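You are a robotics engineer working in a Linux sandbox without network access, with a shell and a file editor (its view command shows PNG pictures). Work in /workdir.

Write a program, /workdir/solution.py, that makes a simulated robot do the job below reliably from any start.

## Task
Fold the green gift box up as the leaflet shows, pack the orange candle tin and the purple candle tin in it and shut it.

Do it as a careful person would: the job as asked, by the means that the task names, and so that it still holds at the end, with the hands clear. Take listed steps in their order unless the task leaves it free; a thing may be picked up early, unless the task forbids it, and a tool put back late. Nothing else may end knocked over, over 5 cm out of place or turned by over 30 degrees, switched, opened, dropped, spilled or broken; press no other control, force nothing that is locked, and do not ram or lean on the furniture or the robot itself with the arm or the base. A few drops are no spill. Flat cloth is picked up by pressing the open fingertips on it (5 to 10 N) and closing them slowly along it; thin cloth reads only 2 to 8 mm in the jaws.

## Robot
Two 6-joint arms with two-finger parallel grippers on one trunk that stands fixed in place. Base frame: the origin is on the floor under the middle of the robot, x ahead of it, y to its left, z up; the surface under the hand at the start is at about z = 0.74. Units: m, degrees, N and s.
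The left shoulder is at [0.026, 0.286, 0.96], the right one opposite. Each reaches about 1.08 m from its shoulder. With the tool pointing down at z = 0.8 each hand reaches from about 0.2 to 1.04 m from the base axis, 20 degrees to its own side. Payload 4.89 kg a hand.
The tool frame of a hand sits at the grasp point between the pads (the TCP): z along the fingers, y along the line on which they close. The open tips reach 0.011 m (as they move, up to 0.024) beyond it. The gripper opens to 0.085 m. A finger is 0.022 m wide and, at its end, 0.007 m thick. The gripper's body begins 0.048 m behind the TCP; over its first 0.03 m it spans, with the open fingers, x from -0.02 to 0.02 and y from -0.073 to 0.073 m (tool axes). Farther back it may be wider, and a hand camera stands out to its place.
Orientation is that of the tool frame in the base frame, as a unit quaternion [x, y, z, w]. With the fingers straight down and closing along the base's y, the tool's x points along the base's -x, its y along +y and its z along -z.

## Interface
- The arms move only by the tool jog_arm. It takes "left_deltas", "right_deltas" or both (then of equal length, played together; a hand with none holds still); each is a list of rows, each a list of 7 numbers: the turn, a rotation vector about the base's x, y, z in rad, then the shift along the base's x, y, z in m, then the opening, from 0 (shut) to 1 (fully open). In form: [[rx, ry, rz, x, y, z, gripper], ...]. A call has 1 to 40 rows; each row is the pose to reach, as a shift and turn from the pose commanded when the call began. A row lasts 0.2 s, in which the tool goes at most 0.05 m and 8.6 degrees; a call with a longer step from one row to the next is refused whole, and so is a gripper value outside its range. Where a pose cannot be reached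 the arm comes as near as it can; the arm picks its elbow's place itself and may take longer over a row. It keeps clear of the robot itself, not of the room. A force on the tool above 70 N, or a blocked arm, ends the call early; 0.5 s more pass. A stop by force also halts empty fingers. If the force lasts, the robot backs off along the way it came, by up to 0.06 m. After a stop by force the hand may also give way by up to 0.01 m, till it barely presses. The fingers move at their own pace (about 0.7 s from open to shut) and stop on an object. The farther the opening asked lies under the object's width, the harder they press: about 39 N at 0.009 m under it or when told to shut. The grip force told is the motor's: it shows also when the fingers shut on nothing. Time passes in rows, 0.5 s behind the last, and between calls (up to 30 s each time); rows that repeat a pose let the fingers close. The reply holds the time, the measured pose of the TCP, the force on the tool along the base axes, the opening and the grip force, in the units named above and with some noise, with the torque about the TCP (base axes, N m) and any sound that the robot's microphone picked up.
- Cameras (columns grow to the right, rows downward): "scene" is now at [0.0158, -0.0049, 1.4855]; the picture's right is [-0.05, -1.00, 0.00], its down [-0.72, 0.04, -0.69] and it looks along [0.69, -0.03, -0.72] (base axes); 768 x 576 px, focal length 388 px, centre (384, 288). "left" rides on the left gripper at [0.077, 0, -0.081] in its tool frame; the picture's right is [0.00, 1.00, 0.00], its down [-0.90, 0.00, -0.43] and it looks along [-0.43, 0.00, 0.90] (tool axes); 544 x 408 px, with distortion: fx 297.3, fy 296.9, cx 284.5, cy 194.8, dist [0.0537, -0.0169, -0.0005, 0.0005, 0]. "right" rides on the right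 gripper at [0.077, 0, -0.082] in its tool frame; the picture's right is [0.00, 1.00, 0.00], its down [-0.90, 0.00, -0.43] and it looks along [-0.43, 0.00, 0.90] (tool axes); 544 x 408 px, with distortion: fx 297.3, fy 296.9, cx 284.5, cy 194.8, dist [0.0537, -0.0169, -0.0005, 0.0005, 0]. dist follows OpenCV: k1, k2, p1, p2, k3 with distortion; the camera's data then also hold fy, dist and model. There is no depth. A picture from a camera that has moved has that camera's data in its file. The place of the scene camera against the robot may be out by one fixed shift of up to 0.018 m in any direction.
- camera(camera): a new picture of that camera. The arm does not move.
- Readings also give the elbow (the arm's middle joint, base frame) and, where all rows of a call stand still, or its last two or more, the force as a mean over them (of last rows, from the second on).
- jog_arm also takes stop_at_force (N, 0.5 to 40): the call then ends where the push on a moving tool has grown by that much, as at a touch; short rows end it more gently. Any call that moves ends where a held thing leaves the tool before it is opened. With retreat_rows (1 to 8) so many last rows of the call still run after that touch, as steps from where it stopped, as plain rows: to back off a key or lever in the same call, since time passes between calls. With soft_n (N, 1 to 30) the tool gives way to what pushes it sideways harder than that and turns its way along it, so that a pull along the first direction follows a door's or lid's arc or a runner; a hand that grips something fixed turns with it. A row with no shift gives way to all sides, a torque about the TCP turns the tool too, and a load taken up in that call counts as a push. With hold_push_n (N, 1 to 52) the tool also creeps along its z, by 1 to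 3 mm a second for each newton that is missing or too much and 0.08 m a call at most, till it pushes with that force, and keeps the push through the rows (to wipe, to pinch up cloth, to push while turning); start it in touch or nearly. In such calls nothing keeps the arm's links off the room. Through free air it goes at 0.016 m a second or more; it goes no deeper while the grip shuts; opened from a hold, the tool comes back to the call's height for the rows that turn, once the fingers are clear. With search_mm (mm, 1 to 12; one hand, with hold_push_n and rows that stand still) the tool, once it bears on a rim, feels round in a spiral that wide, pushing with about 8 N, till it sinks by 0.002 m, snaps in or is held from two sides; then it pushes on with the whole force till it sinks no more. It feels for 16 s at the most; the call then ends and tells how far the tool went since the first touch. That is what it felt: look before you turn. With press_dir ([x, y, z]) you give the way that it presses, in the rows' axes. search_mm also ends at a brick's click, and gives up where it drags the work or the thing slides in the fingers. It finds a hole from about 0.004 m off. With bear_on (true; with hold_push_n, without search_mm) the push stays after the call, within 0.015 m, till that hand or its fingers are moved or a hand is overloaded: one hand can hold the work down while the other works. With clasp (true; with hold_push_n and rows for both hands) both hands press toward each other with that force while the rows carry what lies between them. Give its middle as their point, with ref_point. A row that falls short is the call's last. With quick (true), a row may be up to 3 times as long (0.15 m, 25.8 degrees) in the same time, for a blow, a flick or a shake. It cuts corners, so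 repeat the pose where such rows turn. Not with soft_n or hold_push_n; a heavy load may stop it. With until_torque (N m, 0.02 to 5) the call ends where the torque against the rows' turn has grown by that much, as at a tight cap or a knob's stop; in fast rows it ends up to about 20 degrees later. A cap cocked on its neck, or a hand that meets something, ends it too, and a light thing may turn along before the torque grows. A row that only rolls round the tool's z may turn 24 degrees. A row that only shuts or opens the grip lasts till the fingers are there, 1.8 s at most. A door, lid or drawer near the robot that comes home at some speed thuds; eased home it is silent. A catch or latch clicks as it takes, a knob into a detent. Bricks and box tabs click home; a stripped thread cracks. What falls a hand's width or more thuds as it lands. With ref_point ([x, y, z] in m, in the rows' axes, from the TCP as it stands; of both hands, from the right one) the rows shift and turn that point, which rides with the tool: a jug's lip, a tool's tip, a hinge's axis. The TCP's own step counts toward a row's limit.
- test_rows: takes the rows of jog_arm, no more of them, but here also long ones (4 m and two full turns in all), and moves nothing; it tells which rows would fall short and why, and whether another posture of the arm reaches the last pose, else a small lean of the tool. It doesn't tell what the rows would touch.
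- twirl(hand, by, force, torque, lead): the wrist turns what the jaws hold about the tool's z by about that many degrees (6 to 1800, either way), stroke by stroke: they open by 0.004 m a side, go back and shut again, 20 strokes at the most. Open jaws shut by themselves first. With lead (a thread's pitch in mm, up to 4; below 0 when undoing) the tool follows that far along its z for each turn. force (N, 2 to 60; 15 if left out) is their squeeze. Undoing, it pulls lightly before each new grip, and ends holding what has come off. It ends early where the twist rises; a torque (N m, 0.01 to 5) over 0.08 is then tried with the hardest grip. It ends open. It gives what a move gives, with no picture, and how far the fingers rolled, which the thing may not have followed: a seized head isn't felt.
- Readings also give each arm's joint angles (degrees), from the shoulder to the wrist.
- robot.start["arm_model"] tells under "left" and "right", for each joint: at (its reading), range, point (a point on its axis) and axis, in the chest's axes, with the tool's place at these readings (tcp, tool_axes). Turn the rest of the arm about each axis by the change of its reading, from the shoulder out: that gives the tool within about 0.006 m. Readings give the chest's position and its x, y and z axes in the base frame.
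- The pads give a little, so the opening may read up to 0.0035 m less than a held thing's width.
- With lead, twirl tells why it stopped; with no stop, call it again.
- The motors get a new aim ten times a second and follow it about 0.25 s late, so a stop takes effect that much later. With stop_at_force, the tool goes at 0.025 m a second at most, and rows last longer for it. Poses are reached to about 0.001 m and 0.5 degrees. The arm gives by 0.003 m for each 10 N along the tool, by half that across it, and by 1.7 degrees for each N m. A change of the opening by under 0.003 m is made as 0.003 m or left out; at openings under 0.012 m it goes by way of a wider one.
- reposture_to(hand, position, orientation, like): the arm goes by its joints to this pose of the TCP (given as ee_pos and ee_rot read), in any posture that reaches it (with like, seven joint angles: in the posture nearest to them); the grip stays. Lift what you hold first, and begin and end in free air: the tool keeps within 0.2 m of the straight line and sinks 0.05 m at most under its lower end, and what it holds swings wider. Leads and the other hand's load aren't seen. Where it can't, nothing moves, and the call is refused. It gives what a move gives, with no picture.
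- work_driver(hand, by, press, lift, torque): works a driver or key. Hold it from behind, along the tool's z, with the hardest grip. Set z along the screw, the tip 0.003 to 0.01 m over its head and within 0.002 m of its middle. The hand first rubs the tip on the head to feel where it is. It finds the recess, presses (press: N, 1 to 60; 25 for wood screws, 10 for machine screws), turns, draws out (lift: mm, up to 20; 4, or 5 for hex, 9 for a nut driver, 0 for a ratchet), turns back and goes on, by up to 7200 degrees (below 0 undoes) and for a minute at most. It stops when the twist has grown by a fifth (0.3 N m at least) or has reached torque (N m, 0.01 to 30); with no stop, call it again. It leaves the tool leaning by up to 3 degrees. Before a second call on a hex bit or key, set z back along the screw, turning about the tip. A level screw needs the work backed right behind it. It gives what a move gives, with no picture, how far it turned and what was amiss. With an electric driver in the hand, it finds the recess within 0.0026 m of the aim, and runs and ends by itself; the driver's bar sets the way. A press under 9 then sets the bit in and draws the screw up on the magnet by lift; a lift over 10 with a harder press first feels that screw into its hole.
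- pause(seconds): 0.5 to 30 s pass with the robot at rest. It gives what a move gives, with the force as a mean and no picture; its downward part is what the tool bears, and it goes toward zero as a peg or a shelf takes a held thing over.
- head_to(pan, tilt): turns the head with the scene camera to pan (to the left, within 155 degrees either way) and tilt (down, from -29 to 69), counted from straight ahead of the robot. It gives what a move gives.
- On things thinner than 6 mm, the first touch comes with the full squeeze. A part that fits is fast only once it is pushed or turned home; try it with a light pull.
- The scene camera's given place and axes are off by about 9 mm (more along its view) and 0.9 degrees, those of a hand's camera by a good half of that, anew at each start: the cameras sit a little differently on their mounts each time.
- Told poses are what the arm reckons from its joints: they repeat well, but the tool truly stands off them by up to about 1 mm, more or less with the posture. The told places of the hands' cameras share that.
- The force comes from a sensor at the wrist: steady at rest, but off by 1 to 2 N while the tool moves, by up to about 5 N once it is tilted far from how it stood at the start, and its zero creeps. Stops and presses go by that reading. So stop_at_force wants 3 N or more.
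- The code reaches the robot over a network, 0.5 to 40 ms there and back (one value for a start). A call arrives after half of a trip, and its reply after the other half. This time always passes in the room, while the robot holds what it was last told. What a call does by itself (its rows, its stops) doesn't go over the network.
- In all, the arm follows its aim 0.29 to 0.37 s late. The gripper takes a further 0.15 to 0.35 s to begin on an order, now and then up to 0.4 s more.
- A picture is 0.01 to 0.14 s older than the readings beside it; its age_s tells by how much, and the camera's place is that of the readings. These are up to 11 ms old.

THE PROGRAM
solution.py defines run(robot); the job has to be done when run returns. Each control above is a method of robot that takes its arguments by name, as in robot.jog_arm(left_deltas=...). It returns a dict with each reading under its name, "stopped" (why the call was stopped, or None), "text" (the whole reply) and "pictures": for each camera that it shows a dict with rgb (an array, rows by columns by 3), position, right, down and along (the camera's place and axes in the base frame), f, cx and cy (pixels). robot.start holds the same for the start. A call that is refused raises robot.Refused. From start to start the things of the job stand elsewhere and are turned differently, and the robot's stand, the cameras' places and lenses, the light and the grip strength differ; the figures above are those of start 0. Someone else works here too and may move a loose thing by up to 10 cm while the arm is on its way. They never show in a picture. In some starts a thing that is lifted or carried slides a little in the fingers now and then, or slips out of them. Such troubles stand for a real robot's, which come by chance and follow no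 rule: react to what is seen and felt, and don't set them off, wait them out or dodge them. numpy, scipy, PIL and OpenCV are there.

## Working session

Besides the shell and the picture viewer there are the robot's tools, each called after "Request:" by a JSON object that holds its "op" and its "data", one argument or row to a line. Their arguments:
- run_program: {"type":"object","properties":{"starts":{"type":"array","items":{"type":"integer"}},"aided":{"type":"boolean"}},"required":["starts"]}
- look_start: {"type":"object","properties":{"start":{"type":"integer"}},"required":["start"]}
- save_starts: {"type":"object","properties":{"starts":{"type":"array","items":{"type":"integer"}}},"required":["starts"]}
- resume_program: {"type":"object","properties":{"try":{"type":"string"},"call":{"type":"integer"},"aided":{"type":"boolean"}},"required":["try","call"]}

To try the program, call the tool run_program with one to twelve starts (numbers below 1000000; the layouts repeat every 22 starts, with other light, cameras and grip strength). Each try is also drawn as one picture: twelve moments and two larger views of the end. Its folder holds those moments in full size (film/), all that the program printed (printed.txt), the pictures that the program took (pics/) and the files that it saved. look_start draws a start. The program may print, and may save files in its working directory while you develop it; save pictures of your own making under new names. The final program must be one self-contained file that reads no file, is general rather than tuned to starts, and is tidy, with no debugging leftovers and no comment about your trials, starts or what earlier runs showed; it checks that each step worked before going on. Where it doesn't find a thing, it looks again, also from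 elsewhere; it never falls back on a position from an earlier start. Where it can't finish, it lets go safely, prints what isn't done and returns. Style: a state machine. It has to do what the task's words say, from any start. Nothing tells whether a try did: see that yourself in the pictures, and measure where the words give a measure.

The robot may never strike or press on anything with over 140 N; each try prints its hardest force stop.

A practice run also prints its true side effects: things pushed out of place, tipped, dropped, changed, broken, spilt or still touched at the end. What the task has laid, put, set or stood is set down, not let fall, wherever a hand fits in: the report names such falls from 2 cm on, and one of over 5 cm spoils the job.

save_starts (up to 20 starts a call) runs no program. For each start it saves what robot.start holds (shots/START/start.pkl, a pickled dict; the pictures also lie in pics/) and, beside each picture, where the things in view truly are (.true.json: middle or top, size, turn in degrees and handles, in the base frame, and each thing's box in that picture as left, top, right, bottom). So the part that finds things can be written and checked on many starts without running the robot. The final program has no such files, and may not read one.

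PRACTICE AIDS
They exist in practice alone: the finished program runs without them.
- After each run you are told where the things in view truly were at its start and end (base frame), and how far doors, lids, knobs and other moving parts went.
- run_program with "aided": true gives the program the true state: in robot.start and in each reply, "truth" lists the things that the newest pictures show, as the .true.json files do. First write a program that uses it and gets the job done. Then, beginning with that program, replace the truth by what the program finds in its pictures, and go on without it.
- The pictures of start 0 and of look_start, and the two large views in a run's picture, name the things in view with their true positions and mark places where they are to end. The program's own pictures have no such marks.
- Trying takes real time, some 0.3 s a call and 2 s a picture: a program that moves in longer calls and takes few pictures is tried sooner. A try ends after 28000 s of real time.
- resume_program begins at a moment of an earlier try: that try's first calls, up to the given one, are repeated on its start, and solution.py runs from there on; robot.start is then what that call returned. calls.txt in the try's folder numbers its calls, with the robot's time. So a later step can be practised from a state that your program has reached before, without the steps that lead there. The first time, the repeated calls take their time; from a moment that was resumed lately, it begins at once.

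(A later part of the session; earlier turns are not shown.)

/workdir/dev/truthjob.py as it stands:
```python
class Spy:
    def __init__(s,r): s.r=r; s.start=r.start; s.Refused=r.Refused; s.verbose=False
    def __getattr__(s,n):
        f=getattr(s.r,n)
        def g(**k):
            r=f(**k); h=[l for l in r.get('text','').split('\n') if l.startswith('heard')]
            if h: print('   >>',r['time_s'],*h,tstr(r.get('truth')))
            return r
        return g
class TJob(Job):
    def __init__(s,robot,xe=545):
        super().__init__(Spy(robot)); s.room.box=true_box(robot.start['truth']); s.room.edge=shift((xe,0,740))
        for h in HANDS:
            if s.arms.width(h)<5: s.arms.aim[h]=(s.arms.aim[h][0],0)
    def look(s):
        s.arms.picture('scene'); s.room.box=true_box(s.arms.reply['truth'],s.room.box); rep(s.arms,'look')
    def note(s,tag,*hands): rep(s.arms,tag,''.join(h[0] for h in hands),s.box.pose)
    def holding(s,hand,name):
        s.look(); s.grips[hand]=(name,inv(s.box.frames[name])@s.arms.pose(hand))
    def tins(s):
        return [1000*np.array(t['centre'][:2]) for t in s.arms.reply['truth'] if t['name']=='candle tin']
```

Request:
{"op": "resume_program", "data": {
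  "try": "035_start10",
  "call": 131,
  "aided": true
}}

```text
start 10: the program crashed; ended at 374 s after 9 calls; force stops 0; side effects: gift box lid is still touched; gift box right dust is still touched; gift box left dust is still touched; gift box left side is still touched; gift box left inner is still touched; picture: runs/036_start10/film.png
truly, at the start (base frame, m): green gift box middle [0.75, -0.037, 0.741], turned -88.0 degrees; candle tin middle [0.921, 0.158, 0.751], turned 178.0 degrees; green gift box inside top [0.754, -0.037, 0.743], turned -88.0 degrees; candle tin middle [0.765, -0.329, 0.751], turned -92.0 degrees; green gift box left inner wall middle [0.744, 0.158, 0.741], turned to 0.0 degrees (shut 90.0, open 0.0); green gift box left front ear middle [0.661, 0.069, 0.741], turned to -0.0 degrees (shut 90.0, open 0.0); green gift box left wall top middle [0.745, 0.121, 0.741], turned to 0.0 degrees (shut 90.0, open 0.0); green gift box left outer wall middle [0.746, 0.085, 0.741], turned to -0.0 degrees (shut 90.0, open 0.0); dome nut middle [0.675, -0.655, 0.758], turned -90.0 degrees; green gift box left back ear middle [0.833, 0.074, 0.741], turned to 0.0 degrees (shut 90.0, open 0.0); green gift box front wall middle [0.663, -0.04, 0.741], turned to 0.0 degrees (shut 90.0, open 0.0); green gift box back wall middle [0.838, -0.035, 0.741], turned to -0.0 degrees (shut 90.0, open 0.0); green gift box left lid wing middle [0.92, 0.07, 0.741], turned to 0.0 degrees (shut 90.0, open 0.0); new cartridge middle [0.773, -0.635, 0.774], turned -90.0 degrees
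truly, at the end (base frame, m): green gift box middle [0.642, 0.011, 0.757], turned -103.0 degrees; candle tin middle [0.921, 0.158, 0.751], turned 178.0 degrees; candle tin middle [0.765, -0.329, 0.751], turned -92.0 degrees; green gift box left inner wall middle [0.666, 0.085, 0.789], turned to 97.7 degrees (shut 90.0, open 0.0); green gift box left wall top middle [0.674, 0.093, 0.819], turned to 73.2 degrees (shut 90.0, open 0.0); green gift box left outer wall middle [0.668, 0.096, 0.786], turned to 90.5 degrees (shut 90.0, open 0.0); green gift box left front ear middle [0.637, 0.099, 0.791], turned to 93.3 degrees (shut 90.0, open 0.0); green gift box left back ear middle [0.7, 0.085, 0.78], turned to 91.4 degrees (shut 90.0, open 0.0); green gift box right lid wing middle [0.706, -0.103, 0.865], turned to -0.7 degrees (shut 90.0, open 0.0); green gift box lid middle [0.728, -0.003, 0.86], turned to 6.4 degrees (shut 90.0, open 0.0); green gift box tuck flap middle [0.748, -0.004, 0.939], turned to -1.3 degrees (shut 90.0, open 0.0); green gift box left lid wing middle [0.751, 0.095, 0.854], turned to -1.9 degrees (shut 90.0, open 0.0); green gift box front wall middle [0.596, 0.023, 0.801], turned to 88.0 degrees (shut 90.0, open 0.0); green gift box back wall middle [0.704, -0.002, 0.777], turned to 82.1 degrees (shut 90.0, open 0.0); green gift box right wall top middle [0.637, -0.072, 0.827], turned to 80.1 degrees (shut 90.0, open 0.0); green gift box right back ear middle [0.663, -0.08, 0.788], turned to 89.7 degrees (shut 90.0, open 0.0)
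truly, parts that move: green gift box left inner wall turns from 90 (shut) to 0 (open) degrees: 0 at the start, 0 to 97.7 on the way, 97.7 at the end; green gift box left front ear turns from 90 (shut) to 0 (open) degrees: -0 at the start, -0 to 93.3 on the way, 93.3 at the end; green gift box left wall top turns from 90 (shut) to 0 (open) degrees: 0 at the start, 0 to 99.1 on the way, 73.2 at the end; green gift box left outer wall turns from 90 (shut) to 0 (open) degrees: -0 at the start, -0 to 90.5 on the way, 90.5 at the end; green gift box left back ear turns from 90 (shut) to 0 (open) degrees: 0 at the start, 0 to 91.4 on the way, 91.4 at the end; green gift box front wall turns from 90 (shut) to 0 (open) degrees: 0 at the start, 0 to 88 on the way, 88 at the end; green gift box back wall turns from 90 (shut) to 0 (open) degrees: -0 at the start, -0 to 89.5 on the way, 82.1 at the end; green gift box left lid wing turns from 90 (shut) to 0 (open) degrees: 0 at the start, -1.9 to 0.1 on the way, -1.9 at the end
150 l[-72   0  32] F[-1 -1  4] w32 | inL47 outL90 topL99 @665,1,741 y-91 t0 
w25 z27 l[-77   0  27] F[ 0 -2  3] w26 | inL58 outL90 topL99 @666,2,742 y-91 t0 
w20 z27 l[-79   0  27] F[ 3 -2  0] w22 | inL64 outL89 topL98 @666,2,742 y-91 t0 
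w16 z27 l[-80   0  28] F[ 4 -2  2] w21 | inL70 outL89 topL94 @666,3,742 y-91 t0 
w12 z27 l[-83   1  29] F[ 4 -3  3] w18 | inL88 outL89 topL80 @666,3,742 y-91 t0 
w12 z24 l[-83   1  28] F[ 3 -4 11] w17 | inL89 outL89 topL80 @666,3,741 y-91 t0 
w12 z21 l[-83   1  28] F[ 2 -6 16] w17 | inL90 outL89 topL80 @666,3,741 y-91 t0 
w12 z18 l[-83   1  28] F[ 2 -8 22] w17 | inL90 outL89 topL79 @666,3,741 y-91 t0 
Traceback (most recent call last):
  File "solution.py", line 896, in run
    arms.move(hand,[(raised(T,8),12)],step=5,turn_step=3); J.note('lean',hand)
    ~~~~~~~~~^^^^^^^^^^^^^^^^^^^^^^^^^^^^^^^^^^^^^^^^^^^^
  File "solution.py", line 337, in move
    return self.play({hand: tool_path(self.aim[hand], waypoints, step, turn_step)}, **options)
           ~~~~~~~~~^^^^^^^^^^^^^^^^^^^^^^^^^^^^^^^^^^^^^^^^^^^^^^^^^^^^^^^^^^^^^^^^^^^^^^^^^^
  File "solution.py", line 331, in play
    raise Trouble(f'the {h} hand did not get where it was sent')
<run_path>.Trouble: the left hand did not get where it was sent
```

```bash
cd /workdir; ls; ls src dev runs | head -120; cat mk.sh; wc -l src/*.py dev/*.py
```

```text
dev
mk.sh
pics
runs
shots
solution.py
src
start0
dev:
common.py
dbg.py
e1.py
e10.py
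e11.py
e12.py
e13.py
e14.py
e15.py
e16.py
e17.py
e18.py
e19.py
e2.py
e20.py
e21.py
e22.py
e3.py
e4.py
e5.py
e6.py
e7.py
e8.py
e9.py
fake.py
g1.py
g2.py
g3.py
kin.py
lib0.py
mont.py
t1.py
t2.py
truthjob.py

runs:
003_start0
004_start10
005_start10
006_start10
007_start10
008_start10
009_start10
010_start11
011_start11
012_start11
013_start10
014_start10
015_start10
016_start10
017_start10
018_start10
019_start10
020_start10
021_start10
022_start10
023_start10
024_start10
025_start10
026_start10
027_start10
028_start10
029_start10
030_start10
031_start10
032_start10
033_start10
034_start10
035_start10
036_start10

src:
a_geom.py
b_robot.py
d_plan.py
e_job.py
#!/bin/sh
cd /workdir; cat src/a_geom.py src/b_robot.py src/d_plan.py src/e_job.py dev/dbg.py dev/truthjob.py "$@" > solution.py; python3 -c "import ast;ast.parse(open('/workdir/solution.py').read())"
  263 src/a_geom.py
   85 src/b_robot.py
  128 src/d_plan.py
  331 src/e_job.py
   18 dev/common.py
   47 dev/dbg.py
   19 dev/e1.py
   12 dev/e10.py
   48 dev/e11.py
   22 dev/e12.py
   20 dev/e13.py
    9 dev/e14.py
   20 dev/e15.py
   37 dev/e16.py
   18 dev/e17.py
   42 dev/e18.py
   16 dev/e19.py
   18 dev/e2.py
   13 dev/e20.py
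    7 dev/e21.py
   24 dev/e22.py
   15 dev/e3.py
   25 dev/e4.py
   21 dev/e5.py
   18 dev/e6.py
   31 dev/e7.py
   21 dev/e8.py
   14 dev/e9.py
   27 dev/fake.py
   20 dev/g1.py
   20 dev/g2.py
   15 dev/g3.py
   39 dev/kin.py
   56 dev/lib0.py
   10 dev/mont.py
   21 dev/t1.py
    4 dev/t2.py
   21 dev/truthjob.py
 1575 total
```

```bash
cd /workdir; cat src/a_geom.py src/b_robot.py
```

```text
"""Fold the green gift box, pack the two candle tins in it and shut it.

Lengths are in mm and angles in degrees, except at the robot's interface.
The box frame has u to the right, v toward the lid and z up; its origin is the
middle of the base, in the mid-plane of the card.
"""
from functools import cached_property, lru_cache

import cv2
import numpy as np
from scipy.spatial.distance import cdist
from scipy.spatial.transform import Rotation

# ------------------------------------------------------------------ geometry

X, Y, Z = np.eye(3)


def vec(*a):
    return np.array(a, float)


def unit(v):
    v = np.asarray(v, float)
    return v / np.linalg.norm(v)


def sin(a):
    return np.sin(np.radians(a))


def cos(a):
    return np.cos(np.radians(a))


def azimuth(v):
    return np.degrees(np.arctan2(v[1], v[0]))


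def wrap(a):
    return (a + 180) % 360 - 180


def cross(a, b):
    return np.array([a[1] * b[2] - a[2] * b[1], a[2] * b[0] - a[0] * b[2], a[0] * b[1] - a[1] * b[0]])


def shift(p):
    T = np.eye(4)
    T[:3, 3] = p
    return T


def turn(axis, angle, about=(0, 0, 0)):
    """Rotation about the line along a unit axis through a point."""
    x, y, z = axis
    K = np.array([[0, -z, y], [z, 0, -x], [-y, x, 0]])
    T = np.eye(4)
    T[:3, :3] += sin(angle) * K + (1 - cos(angle)) * K @ K
    T[:3, 3] = about - T[:3, :3] @ about
    return T


def frame(p, z, x):
    """Pose at p with its z axis along z and its x axis as near as can be to x."""
    z = unit(z)
    x = unit(x - z * np.dot(x, z))
    T = shift(p)
    T[:3, :3] = np.column_stack([x, cross(z, x), z])
    return T


def inv(T):
    U = np.eye(4)
    U[:3, :3] = T[:3, :3].T
    U[:3, 3] = -U[:3, :3] @ T[:3, 3]
    return U


def apply(T, points):
    return np.asarray(points, float) @ T[:3, :3].T + T[:3, 3]


def rotvec(A, B):
    """Rotation vector (rad, base axes) that takes pose A's axes to pose B's."""
    return Rotation.from_matrix(B[:3, :3] @ A[:3, :3].T).as_rotvec()


def blend(A, B, t):
    T = shift(A[:3, 3] + t * (B[:3, 3] - A[:3, 3]))
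    T[:3, :3] = Rotation.from_rotvec(t * rotvec(A, B)).as_matrix() @ A[:3, :3]
    return T


# ------------------------------------------------------------------ the box

CARD = 2.9
HALF = CARD / 2


class Panel:
    """A convex piece of the blank, hinged to its parent. `out` points from the hinge into it."""

    def __init__(self, parent, hinge, out, outline):
        self.parent, self.hinge, self.out = parent, vec(*hinge, 0), vec(*out, 0)
        self.axis = cross(self.out, Z)
        pts = np.array(outline, float)
        if np.sum(pts[:, 0] * np.roll(pts[:, 1], -1) - pts[:, 1] * np.roll(pts[:, 0], -1)) < 0:
            pts = pts[::-1]
        self.outline = pts
        self.corners = np.column_stack([pts, np.zeros(len(pts))])
        self.low, self.high = self.corners.min(0) - HALF, self.corners.max(0) + HALF


def blank_panels():
    def both(half):
        return half + [(-u, v) for u, v in half[::-1]]

    panels = {
        'base': Panel(None, (0, 0), (1, 0), both([(88.3, -54), (88.3, 54)])),
        'front': Panel('base', (0, -54), (0, -1), both([(85, -120.5), (85, -54)])),
        'back': Panel('base', (0, 54), (0, 1), both([(85, 54), (85, 121.2)])),
        'lid': Panel('back', (0, 121.2), (0, 1), both([(76.5, 121.2), (76.5, 225.5)])),
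        'tuck': Panel('lid', (0, 225.5), (0, 1),
                      both([(71, 225.5), (71, 262), (69, 272), (63.5, 280), (56, 284.3), (47, 285.5)])),
    }
    ear = [(85, 57), (130, 57), (133.5, 61), (133.5, 103), (109, 116.3), (85, 118)]
    wing = [(76.5, 123), (88, 126), (100, 132), (110, 140), (121, 151.5), (133.5, 168.5), (133.5, 198), (76.5, 218)]
    for s, side in ((1, 'R'), (-1, 'L')):
        def add(name, parent, u, outline):
            panels[name + side] = Panel(parent, (s * u, 0), (s, 0), [(s * a, b) for a, b in outline])
        add('frontear', 'front', 85, [(u, -v) for u, v in ear])
        add('backear', 'back', 85, ear)
        add('wing', 'lid', 76.5, wing)
        add('outer', 'base', 88.3, [(88.3, -55), (155.3, -55), (155.3, 55), (88.3, 55)])
        add('top', 'outer' + side, 155.3, [(155.3, -51), (162.1, -51), (162.1, 51), (155.3, 51)])
        add('inner', 'top' + side, 162.1, [(162.1, -51), (225.5, -47.7), (225.5, 47.7), (162.1, 51)])
    return panels


PANELS = blank_panels()
SIDE = {1: 'R', -1: 'L'}


class Box:
    """Where the box stands (pose of its frame) and how far each of its creases is folded."""

    def __init__(self, pose, angles=None):
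        self.pose = pose
        self.angles = {name: 0.0 for name in PANELS}
        self.angles.update(angles or {})

    def changed(self, pose=None, **angles):
        return Box(self.pose if pose is None else pose, {**self.angles, **angles})

    @cached_property
    def frames(self):
        """For each panel, the map from its place in the flat blank to the robot's base frame."""
        out = {}
        for name, p in PANELS.items():
            out[name] = self.pose if p.parent is None else out[p.parent] @ turn(p.axis, self.angles[name], p.hinge)
        return out

    def clearance(self, balls, skip=(), far=40.0):
        """Gap between balls and the card, or `far` if it is wider."""
        for name, T in self.frames.items():
            if name not in skip:
                panel = PANELS[name]
                q = (balls[:, :3] - T[:3, 3]) @ T[:3, :3]
                near = (np.maximum(panel.low - q, q - panel.high).max(1) - balls[:, 3]) < far
                if near.any():
                    far = min(far, (panel_distance(panel, q[near]) - balls[near, 3]).min())
        return far


def panel_distance(panel, q):
    a = panel.outline
    e = np.roll(a, -1, 0) - a
    d = q[:, None, :2] - a
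    t = np.clip((d * e).sum(2) / (e * e).sum(1), 0, 1)
    flat = np.linalg.norm(d - t[..., None] * e, axis=2).min(1)
    flat[(e[:, 0] * d[..., 1] - e[:, 1] * d[..., 0] >= 0).all(1)] = 0
    return np.hypot(flat, np.maximum(np.abs(q[:, 2]) - HALF, 0))


# ------------------------------------------------------------------ hands and arms

OPEN = 85.0
SHOULDER = vec(60, -420, 960)
JOINT_LOW, JOINT_HIGH = vec(-170, -95, 2, -66, -170, -175), vec(170, 112, 164, 273, 170, 175)


def reach(width):
    """How far the fingertips stand beyond the TCP at an opening."""
    return np.sqrt(57.5 ** 2 - (width / 2 - 5.7) ** 2) - 33.5


@lru_cache(None)
def hand_balls(width):
    """The gripper and its camera as balls (x, y, z, radius) in the tool frame."""
    d, h = reach(width), width / 2
    knuckle = vec(52 + 0.13 * width, -64 - 0.1 * width)
    finger = [(x, h + 3.5, d - z, 3.5) for x in (-7.5, 0, 7.5) for z in (3.5, 12, 22, 32)]
    finger += [(x, h + 8, d - z, r) for x in (-4, 4) for z, r in ((10, 4), (20, 5), (31, 6.5))]
    finger += [(x, h + y, d - z, 7) for x in (-7, 7) for y, z in ((7, 44), (16, 47.5), (25, 51))]
    for t in (0, 0.33, 0.66):
        finger += [(x, (h + 7) * (1 - t) + 13.2 * t, (d - 44) * (1 - t) - 77.5 * t, 7) for x in (-13, 13)]
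    for t in (0.33, 0.66, 1):
        finger += [(x, *(vec(h + 25, d - 51) * (1 - t) + knuckle * t), 9) for x in (-5, 5)]
    finger += [(0, *(knuckle * 0.5 + vec(30.6, -84) * 0.5), 13)]
    balls = finger + [(x, -y, z, r) for x, y, z, r in finger]
    balls += [(x, y, -60, 11) for x in (-9, 9) for y in (-10, 10)]
    balls += [(0, y, -85, 24) for y in (-20, 0, 20)] + [(0, 0, -112, 38), (0, 0, -140, 39)]
    balls += [(-42, y, z, 16) for y in (-10, 10) for z in (-98, -113)]
    balls += [(50, 0, -120, 14)] + [(80, y, -98, 21) for y in (-10, 10)]
    return np.array(balls, float)


MIRROR = np.diag([1.0, -1, 1, 1])


def arm_posture(hand, T):
    """Joint angles, arm balls and the reach to spare for a tool pose (wrist not flipped)."""
    if hand == 'left':
        T = MIRROR @ T @ MIRROR
    x, z = T[:3, 0], T[:3, 2]
    wrist = T[:3, 3] - 242 * z
    w = wrist - SHOULDER
    q1 = azimuth(w) - np.degrees(np.arcsin(min(1, 134 / np.hypot(w[0], w[1]))))
    e, n = vec(cos(q1), sin(q1), 0), vec(-sin(q1), cos(q1), 0)
    link = unit(cross(z, n))
    bend = wrist - 100 * link
    r, h = (bend - SHOULDER) @ e, bend[2] - SHOULDER[2]
    span = np.hypot(r, h)
    q3 = np.degrees(np.arccos(np.clip((span ** 2 - 425 ** 2 - 392 ** 2) / (2 * 425 * 392), -1, 1)))
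    q2 = azimuth((h, r)) - azimuth((425 + 392 * cos(q3), 392 * sin(q3)))
    q4 = q2 + q3 + azimuth((link @ e, link[2]))
    q5 = np.degrees(np.arccos(np.clip(z @ n, -1, 1)))
    q6 = azimuth((-x @ link, -x @ cross(z, link)))
    elbow = SHOULDER + 425 * (e * sin(q2) + Z * cos(q2))
    chain = [(elbow + 138 * n, elbow + 7 * n, 62, 3), (elbow + 7 * n, bend - 127 * n, 46, 9),
             (bend - 160 * n, bend + 20 * n, 44, 6), (bend - 20 * link, wrist, 44, 4),
             (wrist - 20 * z, wrist + 70 * z, 42, 4)]
    balls = np.vstack([np.column_stack([np.linspace(a, b, k), np.full(k, rad)]) for a, b, rad, k in chain])
    if hand == 'left':
        balls[:, 1] *= -1
    return vec(q1, q2, q3, q4, q5, q6), balls, 817 - span


def posture_margin(q, spare):
    """Roughly the degrees left before a joint's end, a stretched elbow or the wrist's singularity."""
    return min((q - JOINT_LOW).min(), (JOINT_HIGH - q).min(), spare - 5, q[4] - 18, 162 - q[4])


def body_balls(hand, T, width):
    balls = hand_balls(round(width)).copy()
    balls[:, :3] = apply(T, balls[:, :3])
    return np.vstack([balls, arm_posture(hand, T)[1]])


def gap(a, b):
    """Clearance between two sets of balls."""
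    return (cdist(a[:, :3], b[:, :3]) - a[:, None, 3] - b[:, 3]).min()


# ------------------------------------------------------------------ the robot

HANDS = ('left', 'right')
OTHER = {'left': 'right', 'right': 'left'}


class Trouble(Exception):
    """A step did not come out as it should."""


def tool_path(start, waypoints, step=40, turn_step=8):
    """Rows (pose, opening) from a start row through waypoints, in steps no longer than given."""
    rows, (T0, w0) = [], start
    for T1, w1 in waypoints:
        n = max(np.linalg.norm(T1[:3, 3] - T0[:3, 3]) / step, np.degrees(np.linalg.norm(rotvec(T0, T1))) / turn_step)
        n = max(1, int(np.ceil(n - 1e-6)))
        rows += [(blend(T0, T1, k / n), w0 + (w1 - w0) * k / n) for k in range(1, n + 1)]
        T0, w0 = T1, w1
    return rows


class Arms:
    """Moves the hands through absolute poses and keeps the latest readings."""

    def __init__(self, robot):
        self.robot, self.reply = robot, robot.start
        self.aim = {h: (self.pose(h), min(OPEN, self.width(h))) for h in HANDS}

    def pose(self, hand):
        T = shift(1000 * np.array(self.reply[hand + '_ee_pos']))
        T[:3, :3] = Rotation.from_quat(self.reply[hand + '_ee_rot']).as_matrix()
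        return T

    def width(self, hand):
        return 1000 * self.reply[hand + '_grip_width']

    def force(self, hand):
        return np.array(self.reply.get(hand + '_mean force') or self.reply[hand + '_wrist_force'], float)

    def sync(self, hand):
        self.aim[hand] = (self.pose(hand), self.aim[hand][1])

    def play(self, rows, **options):
        """Plays rows for one or both hands; returns why the robot stopped early, or None."""
        total = max(len(r) for r in rows.values())
        rows = {h: r + r[-1:] * (total - len(r)) for h, r in rows.items()}
        done = 0
        while done < total:
            n = min(40, total - done)
            for h, r in rows.items():
                turned = [np.linalg.norm(rotvec(self.aim[h][0], T)) > 2.8 for T, _ in r[done:done + n]]
                n = turned.index(True) if any(turned) else n
            deltas = {h + '_deltas': [[*rotvec(self.aim[h][0], T).tolist(),
                                       *((T[:3, 3] - self.aim[h][0][:3, 3]) / 1000).tolist(),
                                       float(np.clip(w / OPEN, 0, 1))] for T, w in r[done:done + n]]
                      for h, r in rows.items()}
            self.reply = self.robot.jog_arm(**deltas, **options)
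            done += n
            for h, r in rows.items():
                self.aim[h] = r[done - 1]
                short = (np.linalg.norm(self.pose(h)[:3, 3] - r[done - 1][0][:3, 3]) > 15
                         or np.linalg.norm(rotvec(self.pose(h), r[done - 1][0])) > 0.12)
                if short or self.reply['stopped'] or 'hold_push_n' in options:
                    self.sync(h)
                if short and not options:
                    raise Trouble(f'the {h} hand did not get where it was sent')
            if self.reply['stopped']:
                return self.reply['stopped']
        return None

    def move(self, hand, waypoints, step=40, turn_step=8, **options):
        return self.play({hand: tool_path(self.aim[hand], waypoints, step, turn_step)}, **options)

    def grip(self, hand, width):
        return self.play({hand: [(self.aim[hand][0], width)]})

    def pause(self, seconds):
        self.reply = self.robot.pause(seconds=seconds)

    def picture(self, camera):
        reply = self.robot.camera(camera=camera)
        self.reply = {**self.reply, **reply}
        return reply['pictures'][camera]
```

```bash
cd /workdir; cat src/d_plan.py src/e_job.py
```

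```text
# ------------------------------------------------------------------ keeping clear

def tip_pose(p, z, x, width=0.0):
    """Tool pose whose fingertips, at that opening, are centred on p."""
    z = unit(z)
    return frame(np.array(p, float) - z * reach(width), z, x)


def flipped(T):
    """The same grasp with the hand's camera on the other side."""
    return T @ turn(Z, 180)


def backed(T, by):
    return T @ shift((0, 0, -by))


def raised(T, by):
    return shift((0, 0, by)) @ T


def swing(hand, A, B, t):
    """A pose between two others that lets the last wrist joint go the way it can."""
    z = unit((1 - t) * A[:3, 2] + t * B[:3, 2] - Z * t * (1 - t) * max(0, -A[:3, 2] @ B[:3, 2]) * 4)
    T = frame((1 - t) * A[:3, 3] + t * B[:3, 3], z, X if abs(z[0]) < 0.9 else Y)
    roll = (1 - t) * arm_posture(hand, A)[0][5] + t * arm_posture(hand, B)[0][5] - arm_posture(hand, T)[0][5]
    return T @ turn(Z, roll if hand == 'right' else -roll)


class Room:
    """What the hands have to keep clear of, and ways through it."""

    def __init__(self, arms):
        self.arms = arms
        self.table = 740.0
        self.edge = None
        self.box = None
        self.things = np.zeros((0, 4))

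    def balls(self, hand):
        return body_balls(hand, *self.arms.aim[hand])

    def clearance(self, hand, T, width, box=None, skip=(), other=None, tips=True):
        """Least margin of a pose to the arm's limits, the table, the box, the other arm and things."""
        q, _, spare = arm_posture(hand, T)
        balls = body_balls(hand, T, width)
        if not tips:
            balls = balls[balls[:, 3] > 6.6]
        over = balls[:, 2] - self.table
        if self.edge is not None:
            outside = np.maximum(0, -apply(inv(self.edge), balls[:, :3])[:, 0])
            over = np.where(outside > 0, np.hypot(outside, np.maximum(over, 0)), over)
        margins = [posture_margin(q, spare), (over - balls[:, 3]).min()]
        near = balls[balls[:, 2] - balls[:, 3] < self.table + 330]
        if box is not None and len(near):
            margins.append(box.clearance(near, skip))
        if other is not None:
            margins.append(gap(balls, other) - 8)
        if len(self.things) and len(near):
            margins.append(gap(near, self.things))
        return min(margins)

    def score(self, hand, poses, width=3, skip=(), other=None):
        """Least margin along (tool pose, box) pairs of a move in which the fingertips may touch."""
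        joints = np.array([arm_posture(hand, T)[0] for T, _ in poses])
        if np.abs(np.diff(joints, axis=0)).max(initial=0) > 150:
            return -100.0
        return min(self.clearance(hand, T, width, box, skip, other, tips=False) for T, box in poses)

    def free_rows(self, hand, stops, width):
        rows, (A, _) = [], self.arms.aim[hand]
        for B in stops:
            n = int(np.ceil(max(np.linalg.norm(B[:3, 3] - A[:3, 3]) / 45,
                                np.degrees(np.arccos(np.clip(A[:3, 2] @ B[:3, 2], -1, 1))) / 8,
                                abs(arm_posture(hand, A)[0][5] - arm_posture(hand, B)[0][5]) / 8, 1)))
            rows += tool_path((A, width), [(swing(hand, A, B, k / n), width) for k in range(1, n + 1)], 48, 8.4)
            A = B
        return rows

    def route(self, hand, goal, width):
        """Rows that take a hand through free air to a pose: the first way that is clear, else the best."""
        start, other = self.arms.aim[hand][0], self.balls(OTHER[hand])
        side = 1 if hand == 'left' else -1
        ends = [self.clearance(hand, T, width, self.box, other=other) for T in (start, goal)]
        ways = [[goal]]
        for top in (self.table + 140, self.table + 220, self.table + 300):
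            a, b = (raised(T, max(0, top - T[2, 3])) for T in (start, goal))
            ways += [[b, goal], [a, goal], [a, b, goal]]
            for out in (280, 420):
                via = swing(hand, a, b, 0.5)
                via = frame((560, side * out, via[2, 3]), -Z, via[:3, 0])
                ways += [[via, goal], [a, via, b, goal]]
        best = None
        for way in ways:
            rows = self.free_rows(hand, way, width)
            worst = 1e9
            for T, _ in rows[:-1]:
                allowed = min(12, *(e - 1 + 0.15 * np.linalg.norm(T[:3, 3] - E[:3, 3]) for e, E in zip(ends, (start, goal))))
                worst = min(worst, self.clearance(hand, T, width, self.box, other=other) - allowed)
                if best and worst < best[0]:
                    break
            if best is None or worst > best[0]:
                best = (worst, rows)
            if worst >= 0:
                break
        if best[0] < -8:
            raise Trouble(f'no clear way for the {hand} hand')
        return best[1]

    def travel(self, hand, goal, width):
        if self.arms.play({hand: self.route(hand, goal, width)}):
            raise Trouble(f'the {hand} hand was stopped on its way')
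        if np.linalg.norm(self.arms.pose(hand)[:3, 3] - goal[:3, 3]) > 1.5:
            self.arms.sync(hand)
            self.arms.move(hand, [(goal, width)])

    def rest_pose(self, hand):
        return frame((520, 380 if hand == 'left' else -380, self.table + 280), -Z, -X)


def best_of(options, score, least=0.0, what='a step'):
    """The option with the highest score, which has to reach a least value."""
    scores = [score(o) for o in options]
    if max(scores) < least:
        raise Trouble(f'no room for {what} ({max(scores):.0f})')
    return options[int(np.argmax(scores))]


# ------------------------------------------------------------------ grips on the card

HAND_OF = {1: 'right', -1: 'left'}
TIN_RADIUS, TIN_HEIGHT = 27.5, 22.0


def wall_grip(u, lean=0.0, depth=40.0):
    """Pinch on the front wall at u, with the hand leaning toward +u by `lean`."""
    return tip_pose((u, -54 - depth, 0), -vec(sin(lean), -cos(lean), 0), X)


def back_grip(s, u, v, lean):
    """Pinch from the lid's end of the blank, with the hand leaning toward side s."""
    return tip_pose((s * u, v, 0), -vec(s * sin(lean), cos(lean), 0), X)


def ear_grip(wall, s, lean, along=27.0, up=32.0):
    return back_grip(s, 85 + along, 54 + up, lean) if wall == 'back' else wall_grip(s * (85 + along), s * lean, up)


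def jaws(a, b, side):
    """(pose, opening) that puts the ends of the two pads at a and b; the camera is toward `side`."""
    width = np.linalg.norm(a - b)
    z = cross(side, a - b)
    return tip_pose((a + b) / 2, z * -np.sign(z[2]), side, width), width


def both_ways(G):
    return [G, flipped(G)]


def rest_angle(folded):
    """Where a crease that was held for a while springs back to."""
    return 0.64 * folded - 5


def steps(a, b, by=7.0):
    return np.linspace(a, b, int(np.ceil(abs(b - a) / by)) + 1)[1:]


def held(box, name, G):
    """(tool pose, box) with the grip G on a panel."""
    return box.frames[name] @ G, box


def carried(box, pose, n=6):
    return [box.changed(blend(box.pose, pose, k / n)) for k in range(n + 1)]


class Job:
    def __init__(self, robot):
        self.arms = Arms(robot)
        self.room = Room(self.arms)
        self.grips = {}

    @property
    def box(self):
        return self.room.box

    def place(self, inside, y, yaw):
        """Pose of the box with its middle so far inside the table's edge."""
        edge = self.room.edge
        return shift((*apply(edge, (inside, y, 0))[:2], self.room.table + HALF)) @ turn(Z, azimuth(edge[:3, 0]) + yaw)

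    def retire(self, hand):
        self.room.travel(hand, self.room.rest_pose(hand), OPEN)

    def pinch(self, hand, name, G, opening=45, back=55, box=None):
        T = held(box or self.box, name, G)[0]
        self.room.travel(hand, backed(T, back), opening)
        self.arms.move(hand, [(T, opening)], step=15)
        self.arms.grip(hand, 0)
        self.grips[hand] = (name, G)
        self.note('pinch', hand)
        if not 1.5 < self.arms.width(hand) < 5:
            raise Trouble(f'the {hand} hand missed the card')

    def unpinch(self, hand, opening=35, back=55):
        self.arms.grip(hand, opening)
        self.arms.move(hand, [(backed(self.arms.aim[hand][0], back), opening)], step=20)
        self.arms.sync(hand)
        del self.grips[hand]

    def let_go(self, hand):
        if hand in self.grips:
            self.unpinch(hand)
        self.retire(hand)

    def guide(self, hand, boxes, lift=0.0, **kw):
        """Takes a pinched panel through its places in a run of box states."""
        name, G = self.grips[hand]
        self.arms.move(hand, [(raised(b.frames[name] @ G, lift), 0) for b in boxes], **kw)
        self.room.box = boxes[-1]

    def crease(self, hand, hinge, most, lift=0.0):
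        """Bends a crease past its place, lets the card set, and eases it back to just above its rest."""
        box = self.box
        self.guide(hand, [box.changed(**{hinge: a}) for a in steps(box.angles[hinge], most)], lift)
        self.arms.pause(12)
        self.note('crease', hand)
        self.guide(hand, [box.changed(**{hinge: a}) for a in steps(most, rest_angle(most) + 4)], lift)

    def raise_front(self):
        """One hand holds the base down while the other lifts the front wall by its edge, then pinches it."""
        arms, room, box = self.arms, self.room, self.box
        B, options = box.pose, []
        for hand in HANDS:
            for u in (-30, 30):
                for G in both_ways(wall_grip(u, 0, 42)):
                    P = B @ tip_pose((u, -131, -HALF), -Z, G[:3, 0])
                    way = [P, raised(P, 60)] + [held(box.changed(front=a), 'front', G)[0] for a in (40, 72)]
                    margin = min(posture_margin(*arm_posture(hand, T)[::2]) for T in way)
                    if margin < 5:
                        continue
                    other = np.vstack([body_balls(hand, T, 0) for T in (P, raised(shift(40 * B[:3, 1]) @ P, 60))])
                    for az in range(0, 181, 45):
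                        d = vec(cos(az), sin(az), 0)
                        for H in both_ways(B @ tip_pose((u, 20, HALF + 5), -Z * cos(30) - d * sin(30), d, 42)):
                            score = min(margin, 20, room.clearance(OTHER[hand], H, 42, other=other, tips=False))
                            options.append((score + 3 * (hand == 'right'), hand, P, G, H))
        _, hand, P, G, H = best_of(options, lambda o: o[0], 4, 'lifting the front wall')
        holder = OTHER[hand]
        room.travel(holder, raised(H, 15), 42)
        arms.play({holder: [(raised(H, 1), 42)] * 8}, hold_push_n=30, bear_on=True, press_dir=[0, 0, -1])
        room.travel(hand, raised(P, 20), 0)
        arms.move(hand, [(raised(P, -0.3), 0)], step=10)
        arms.play({hand: [arms.aim[hand]] * 8}, hold_push_n=9, press_dir=B[:3, 1].tolist(), bear_on=True)

        def edge(a):
            return B[:3, :3] @ vec(0, -66.5 * cos(a), 66.5 * sin(a))
        for a0, a1 in ((0, 7), (7, 15), (15, 27), (27, 42), (42, 60)):
            rows = [(shift(edge(a) - edge(a0)) @ arms.aim[hand][0], 0) for a in np.linspace(a0, a1, 5)[1:]]
            arms.play({hand: rows}, hold_push_n=9, press_dir=(-unit(edge((a0 + a1) / 2))).tolist(), bear_on=True)
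        self.note('lifted', hand)
        T = arms.aim[hand][0]
        arms.move(hand, [(shift(B[:3, :3] @ d) @ T, w) for d, w in (((0, -10, 20), 0), ((0, -45, 30), 60))])
        arms.sync(hand)
        self.look()
        self.pinch(hand, 'front', G, 60, 45, self.box.changed(front=40))
        arms.move(holder, [(raised(arms.aim[holder][0], 30), 42)])
        arms.sync(holder)
        room.box = self.box.changed(front=40)
        self.retire(holder)

    def carry(self, hand, pose, front):
        box = self.box.changed(front=front)
        self.guide(hand, [self.box, box, box.changed(pose)], lift=1, step=18, turn_step=6)
        self.note('carried', hand)

    def fold_front(self):
        (hand, (_, G)), = self.grips.items()
        box = self.box.changed(front=72)

        def score(pose):
            states = carried(box, pose) + [box.changed(pose, front=a) for a in (100, 120, 140)]
            return self.room.score(hand, [(held(b, 'front', G)[0], None) for b in states])
        options = [self.place(90, y, yaw) for yaw in (-90, -105, -75, -120, -60, -135, -45) for y in (0, -50, 50)]
        self.carry(hand, best_of(options, lambda p: min(score(p), 15), 3, 'folding the front wall'), 72)
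        self.crease(hand, 'front', 142, lift=1)

    def fold_back(self):
        room, s = self.room, -1
        hand, (holder,) = HAND_OF[s], self.grips
        self.carry(holder, self.place(80, 70 * s, 0), 88)
        self.let_go(holder)
        self.look()
        box, name = self.box, 'backear' + SIDE[s]
        G = best_of(both_ways(ear_grip('back', s, 45, 21, 30)), lambda G: min(
            posture_margin(*arm_posture(hand, held(box.changed(back=a), name, G)[0])[::2]) for a in (25, 60, 100, 140)))
        self.pinch(hand, name, G, 70, 70, box.changed(back=25))
        box = box.changed(shift(30 * room.edge[:3, 0]) @ box.pose)
        self.guide(hand, [self.box.changed(back=42), box.changed(back=45)], lift=1, step=8)
        self.crease(hand, 'back', 142, lift=1)
        self.unpinch(hand, 40, 60)
        self.retire(hand)
        self.look()

    def hold_front(self, s, pose=None):
        """The hand of side s takes the front wall, and brings the box to a pose."""
        hand, box = HAND_OF[s], self.box
        way = carried(box, box.pose if pose is None else pose)
        G = best_of(both_ways(wall_grip(s * 40, s * 30, 36)),
                    lambda G: self.room.score(hand, [held(b, 'front', G) for b in way], skip=('front',)) + s * G[0, 0] * 5, -10)
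        self.pinch(hand, 'front', G)
        if pose is not None:
            self.carry(hand, pose, 86)
        self.guide(hand, [self.box], lift=-1)
        self.look()

    def hold_lid(self, s):
        """The hand of side s takes the lid by its corner."""
        hand, box = HAND_OF[s], self.box
        G = best_of(both_ways(back_grip(s, 52, 192, 45)), lambda G: s * G[0, 0] + self.room.score(
            hand, [held(box.changed(back=a), 'lid', G) for a in (box.angles['back'], 92)], skip=('lid', 'tuck', 'wing' + SIDE[s])))
        self.pinch(hand, 'lid', G, 60, 70)

    def fold_flap(self, hand, name, grips, most):
        """Creases an ear, a wing or the tuck as far as there is room for."""
        box, other = self.box, self.room.balls(OTHER[hand])

        def score(option):
            G, far = option
            way = [held(box.changed(**{name: e}), name, G) for e in (0, 45, 90, far - 12, far)]
            return min(self.room.score(hand, way, skip=(name,), other=other), 3) + (far - most) / 5
        G, far = best_of([(G, most - less) for grip in grips for G in both_ways(grip) for less in (0, 6, 12, 18, 24)],
                         score, -3, 'folding the ' + name)
        self.pinch(hand, name, G)
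        self.crease(hand, name, far)
        self.unpinch(hand)
        self.look()

    def fold_ear(self, wall, s):
        leans = (30, 35, 42) if wall == 'back' else (15, 25)
        self.fold_flap(HAND_OF[s], wall + 'ear' + SIDE[s], [ear_grip(wall, s, lean) for lean in leans], 142)

    def fold_wing(self, s):
        self.fold_flap(HAND_OF[s], 'wing' + SIDE[s], [back_grip(s, 104, 180, lean) for lean in (35, 45, 55)], 142)

    def fold_tuck(self, s):
        self.fold_flap(HAND_OF[s], 'tuck', [back_grip(s, 20, 245, lean) for lean in (0, 15, 30)], 122)

    def roll_side(self, s):
        """Raises a side wall and rolls its inner half down over the ears, while the other hand holds the lid."""
        arms, hand, holder = self.arms, HAND_OF[s], HAND_OF[-s]
        box = self.box.changed(back=91, lid=0)
        B = box.pose

        def at(p):
            return vec(s * p[0], 0, p[1])

        def nose(r, a, elevation):
            p = vec(88.3, 0) + r * vec(cos(a), sin(a)) + HALF * vec(sin(a), -cos(a)) + 7 * vec(sin(elevation), -cos(elevation))
            return B @ tip_pose(at(p), -at((cos(elevation), sin(elevation))), -Y), 0

        def astride(outer, inner):
            T, width = jaws(at(outer), at(inner), -Y)
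            return B @ T, width

        def on_inner(fold, d):
            top = min(90, 0.72 * fold)
            return (vec(88.3, 67) + 6.8 * vec(-sin(top), cos(top)) + d * vec(-sin(fold), cos(fold))
                    + HALF * vec(cos(fold), sin(fold)))

        self.guide(holder, [box, box.changed(B @ turn(Y, -s * 10, (-s * 88.3, 0, 0)))], step=10, turn_step=4)
        under = nose(118, 8, 40)
        self.room.travel(hand, shift(45 * s * B[:3, 0]) @ under[0], 0)
        arms.move(hand, [under, nose(118, 17, 40)], step=12)
        self.guide(holder, [box], lift=-1.5, step=10, turn_step=4)
        arms.move(hand, [nose(*p) for p in ((115, 30, 36), (105, 50, 30), (80, 70, 30), (60, 85, 30), (50, 90, 30))], step=10)
        outer = vec(90, 45)
        way = [astride(outer, outer + w * vec(-sin(30), cos(30))) for w in (20, 45, 71)]
        way += [astride((90, z), on_inner(fold, 45)) for fold, z in ((67, 45), (90, 45), (112, 42))]
        for fold, d in ((135, 43), (150, 44), (162, 45), (171, 46), (177, 47), (183, 48)):
            way.append(astride((90, on_inner(fold, d)[1]), on_inner(fold, d)))
        arms.move(hand, [row for row in way for _ in range(3)], step=8, turn_step=6)
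        self.note('rolled', hand)
        arms.grip(hand, 24)
        over = B @ tip_pose(at((84.5, 85)), -Z, -Y)
        arms.move(hand, [(raised(over, 5), 24)], step=20)
        arms.grip(hand, 0)
        arms.move(hand, [(raised(over, -26), 0)], step=3, stop_at_force=10)
        self.note('pressed', hand)
        arms.move(hand, [(raised(over, 20), 0)])
        self.room.box = box.changed(**{name + SIDE[s]: 90 for name in ('outer', 'top', 'inner', 'frontear', 'backear')})

    def pack(self, hand, tin, first):
        """Sets a tin down in the box; the first one is then slid aside to make room."""
        arms, room, B = self.arms, self.room, self.box.pose
        s = 1 if hand == 'right' else -1
        spot, angle = ((s * 16, 8), 0) if first else ((s * 20, -2), 25 * s)
        down = B @ tip_pose((*spot, HALF + 11), -Z, vec(sin(angle), -cos(angle), 0), 55)
        T = tip_pose((*tin, room.table + 11), -Z, down[:3, 0], 55)
        room.travel(hand, raised(T, 60), OPEN)
        arms.move(hand, [(T, OPEN)], step=15)
        self.note('before', hand)
        arms.grip(hand, 50)
        arms.move(hand, [(raised(T, 110), 50)], step=25)
        arms.pause(1)
        print(arms.force(hand), arms.width(hand))
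        room.travel(hand, raised(down, 110), 50)
        arms.move(hand, [(raised(down, 10), 50)], step=20)
        arms.move(hand, [(raised(down, -3), 50)], step=3, stop_at_force=4)
        self.note('set', hand)
        arms.grip(hand, 61)
        arms.move(hand, [(raised(down, 75), 61)], step=20)
        if first:
            push = [B @ tip_pose((s * u, 8, z), -Z, -Y) for u, z in ((-25, 85), (-25, 8), (2.5, 8), (-5, 12), (-5, 90))]
            arms.move(hand, [(push[0], 0)] * 5)
            arms.move(hand, [(T, 0) for T in push[1:]], step=10)
        self.retire(hand)

    def shut(self, hand):
        """Takes the lid's front edge between the fingers, squeezes the tuck in and lowers it into the box."""
        arms, box = self.arms, self.box
        B, tuck = box.pose, box.angles['tuck']
        lean = 90 - box.angles['back']
        side = -X if hand == 'left' else X

        def points(lid, tuck, a=30, b=45):
            F = box.changed(np.eye(4), lid=lid + lean, tuck=tuck).frames
            return apply(F['lid'], (0, 225.5 - a, -HALF)), apply(F['tuck'], (0, 225.5 + b, -HALF))

        def pushing(lid, tilt=0.0, off=0.0):
            a = points(lid, tuck)[0] + off * Y
            T, width = jaws(a, a - 84 * vec(0, cos(tilt), sin(tilt)), side)
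            return B @ T, width

        def squeezing(lid, tuck):
            T, width = jaws(*points(lid, tuck), side)
            return B @ T, width
        start = pushing(box.angles['lid'] - lean, 0, 8)
        self.room.travel(hand, raised(start[0], 65), 84)
        arms.move(hand, [start], step=20)
        self.note('behind', hand)
        arms.move(hand, [pushing(lid, t) for lid, t in ((0, 0), (15, -5), (28, -10), (40, -15))], step=10)
        self.note('pushed', hand)
        for lid, t in ((40, tuck), (43, 85), (46, 98), (50, 110), (56, 120), (68, 118)):
            arms.move(hand, [squeezing(lid, t)] * 3, step=8, turn_step=5)
            self.note(f'{lid},{t}', hand)
        arms.move(hand, [pushing(70, 20)] * 4, step=8, turn_step=5)
        self.note('open', hand)
        arms.move(hand, [pushing(lid, t) for lid, t in ((80, 5), (88, -10))], step=8, turn_step=5)
        self.note('down', hand)
        arms.move(hand, [pushing(99, -10)], step=3, stop_at_force=8)
        self.note('home', hand)
        arms.pause(15)
        self.note('held', hand)
        arms.move(hand, [(raised(arms.aim[hand][0], 30), 84)], step=3)
        self.retire(hand)
```

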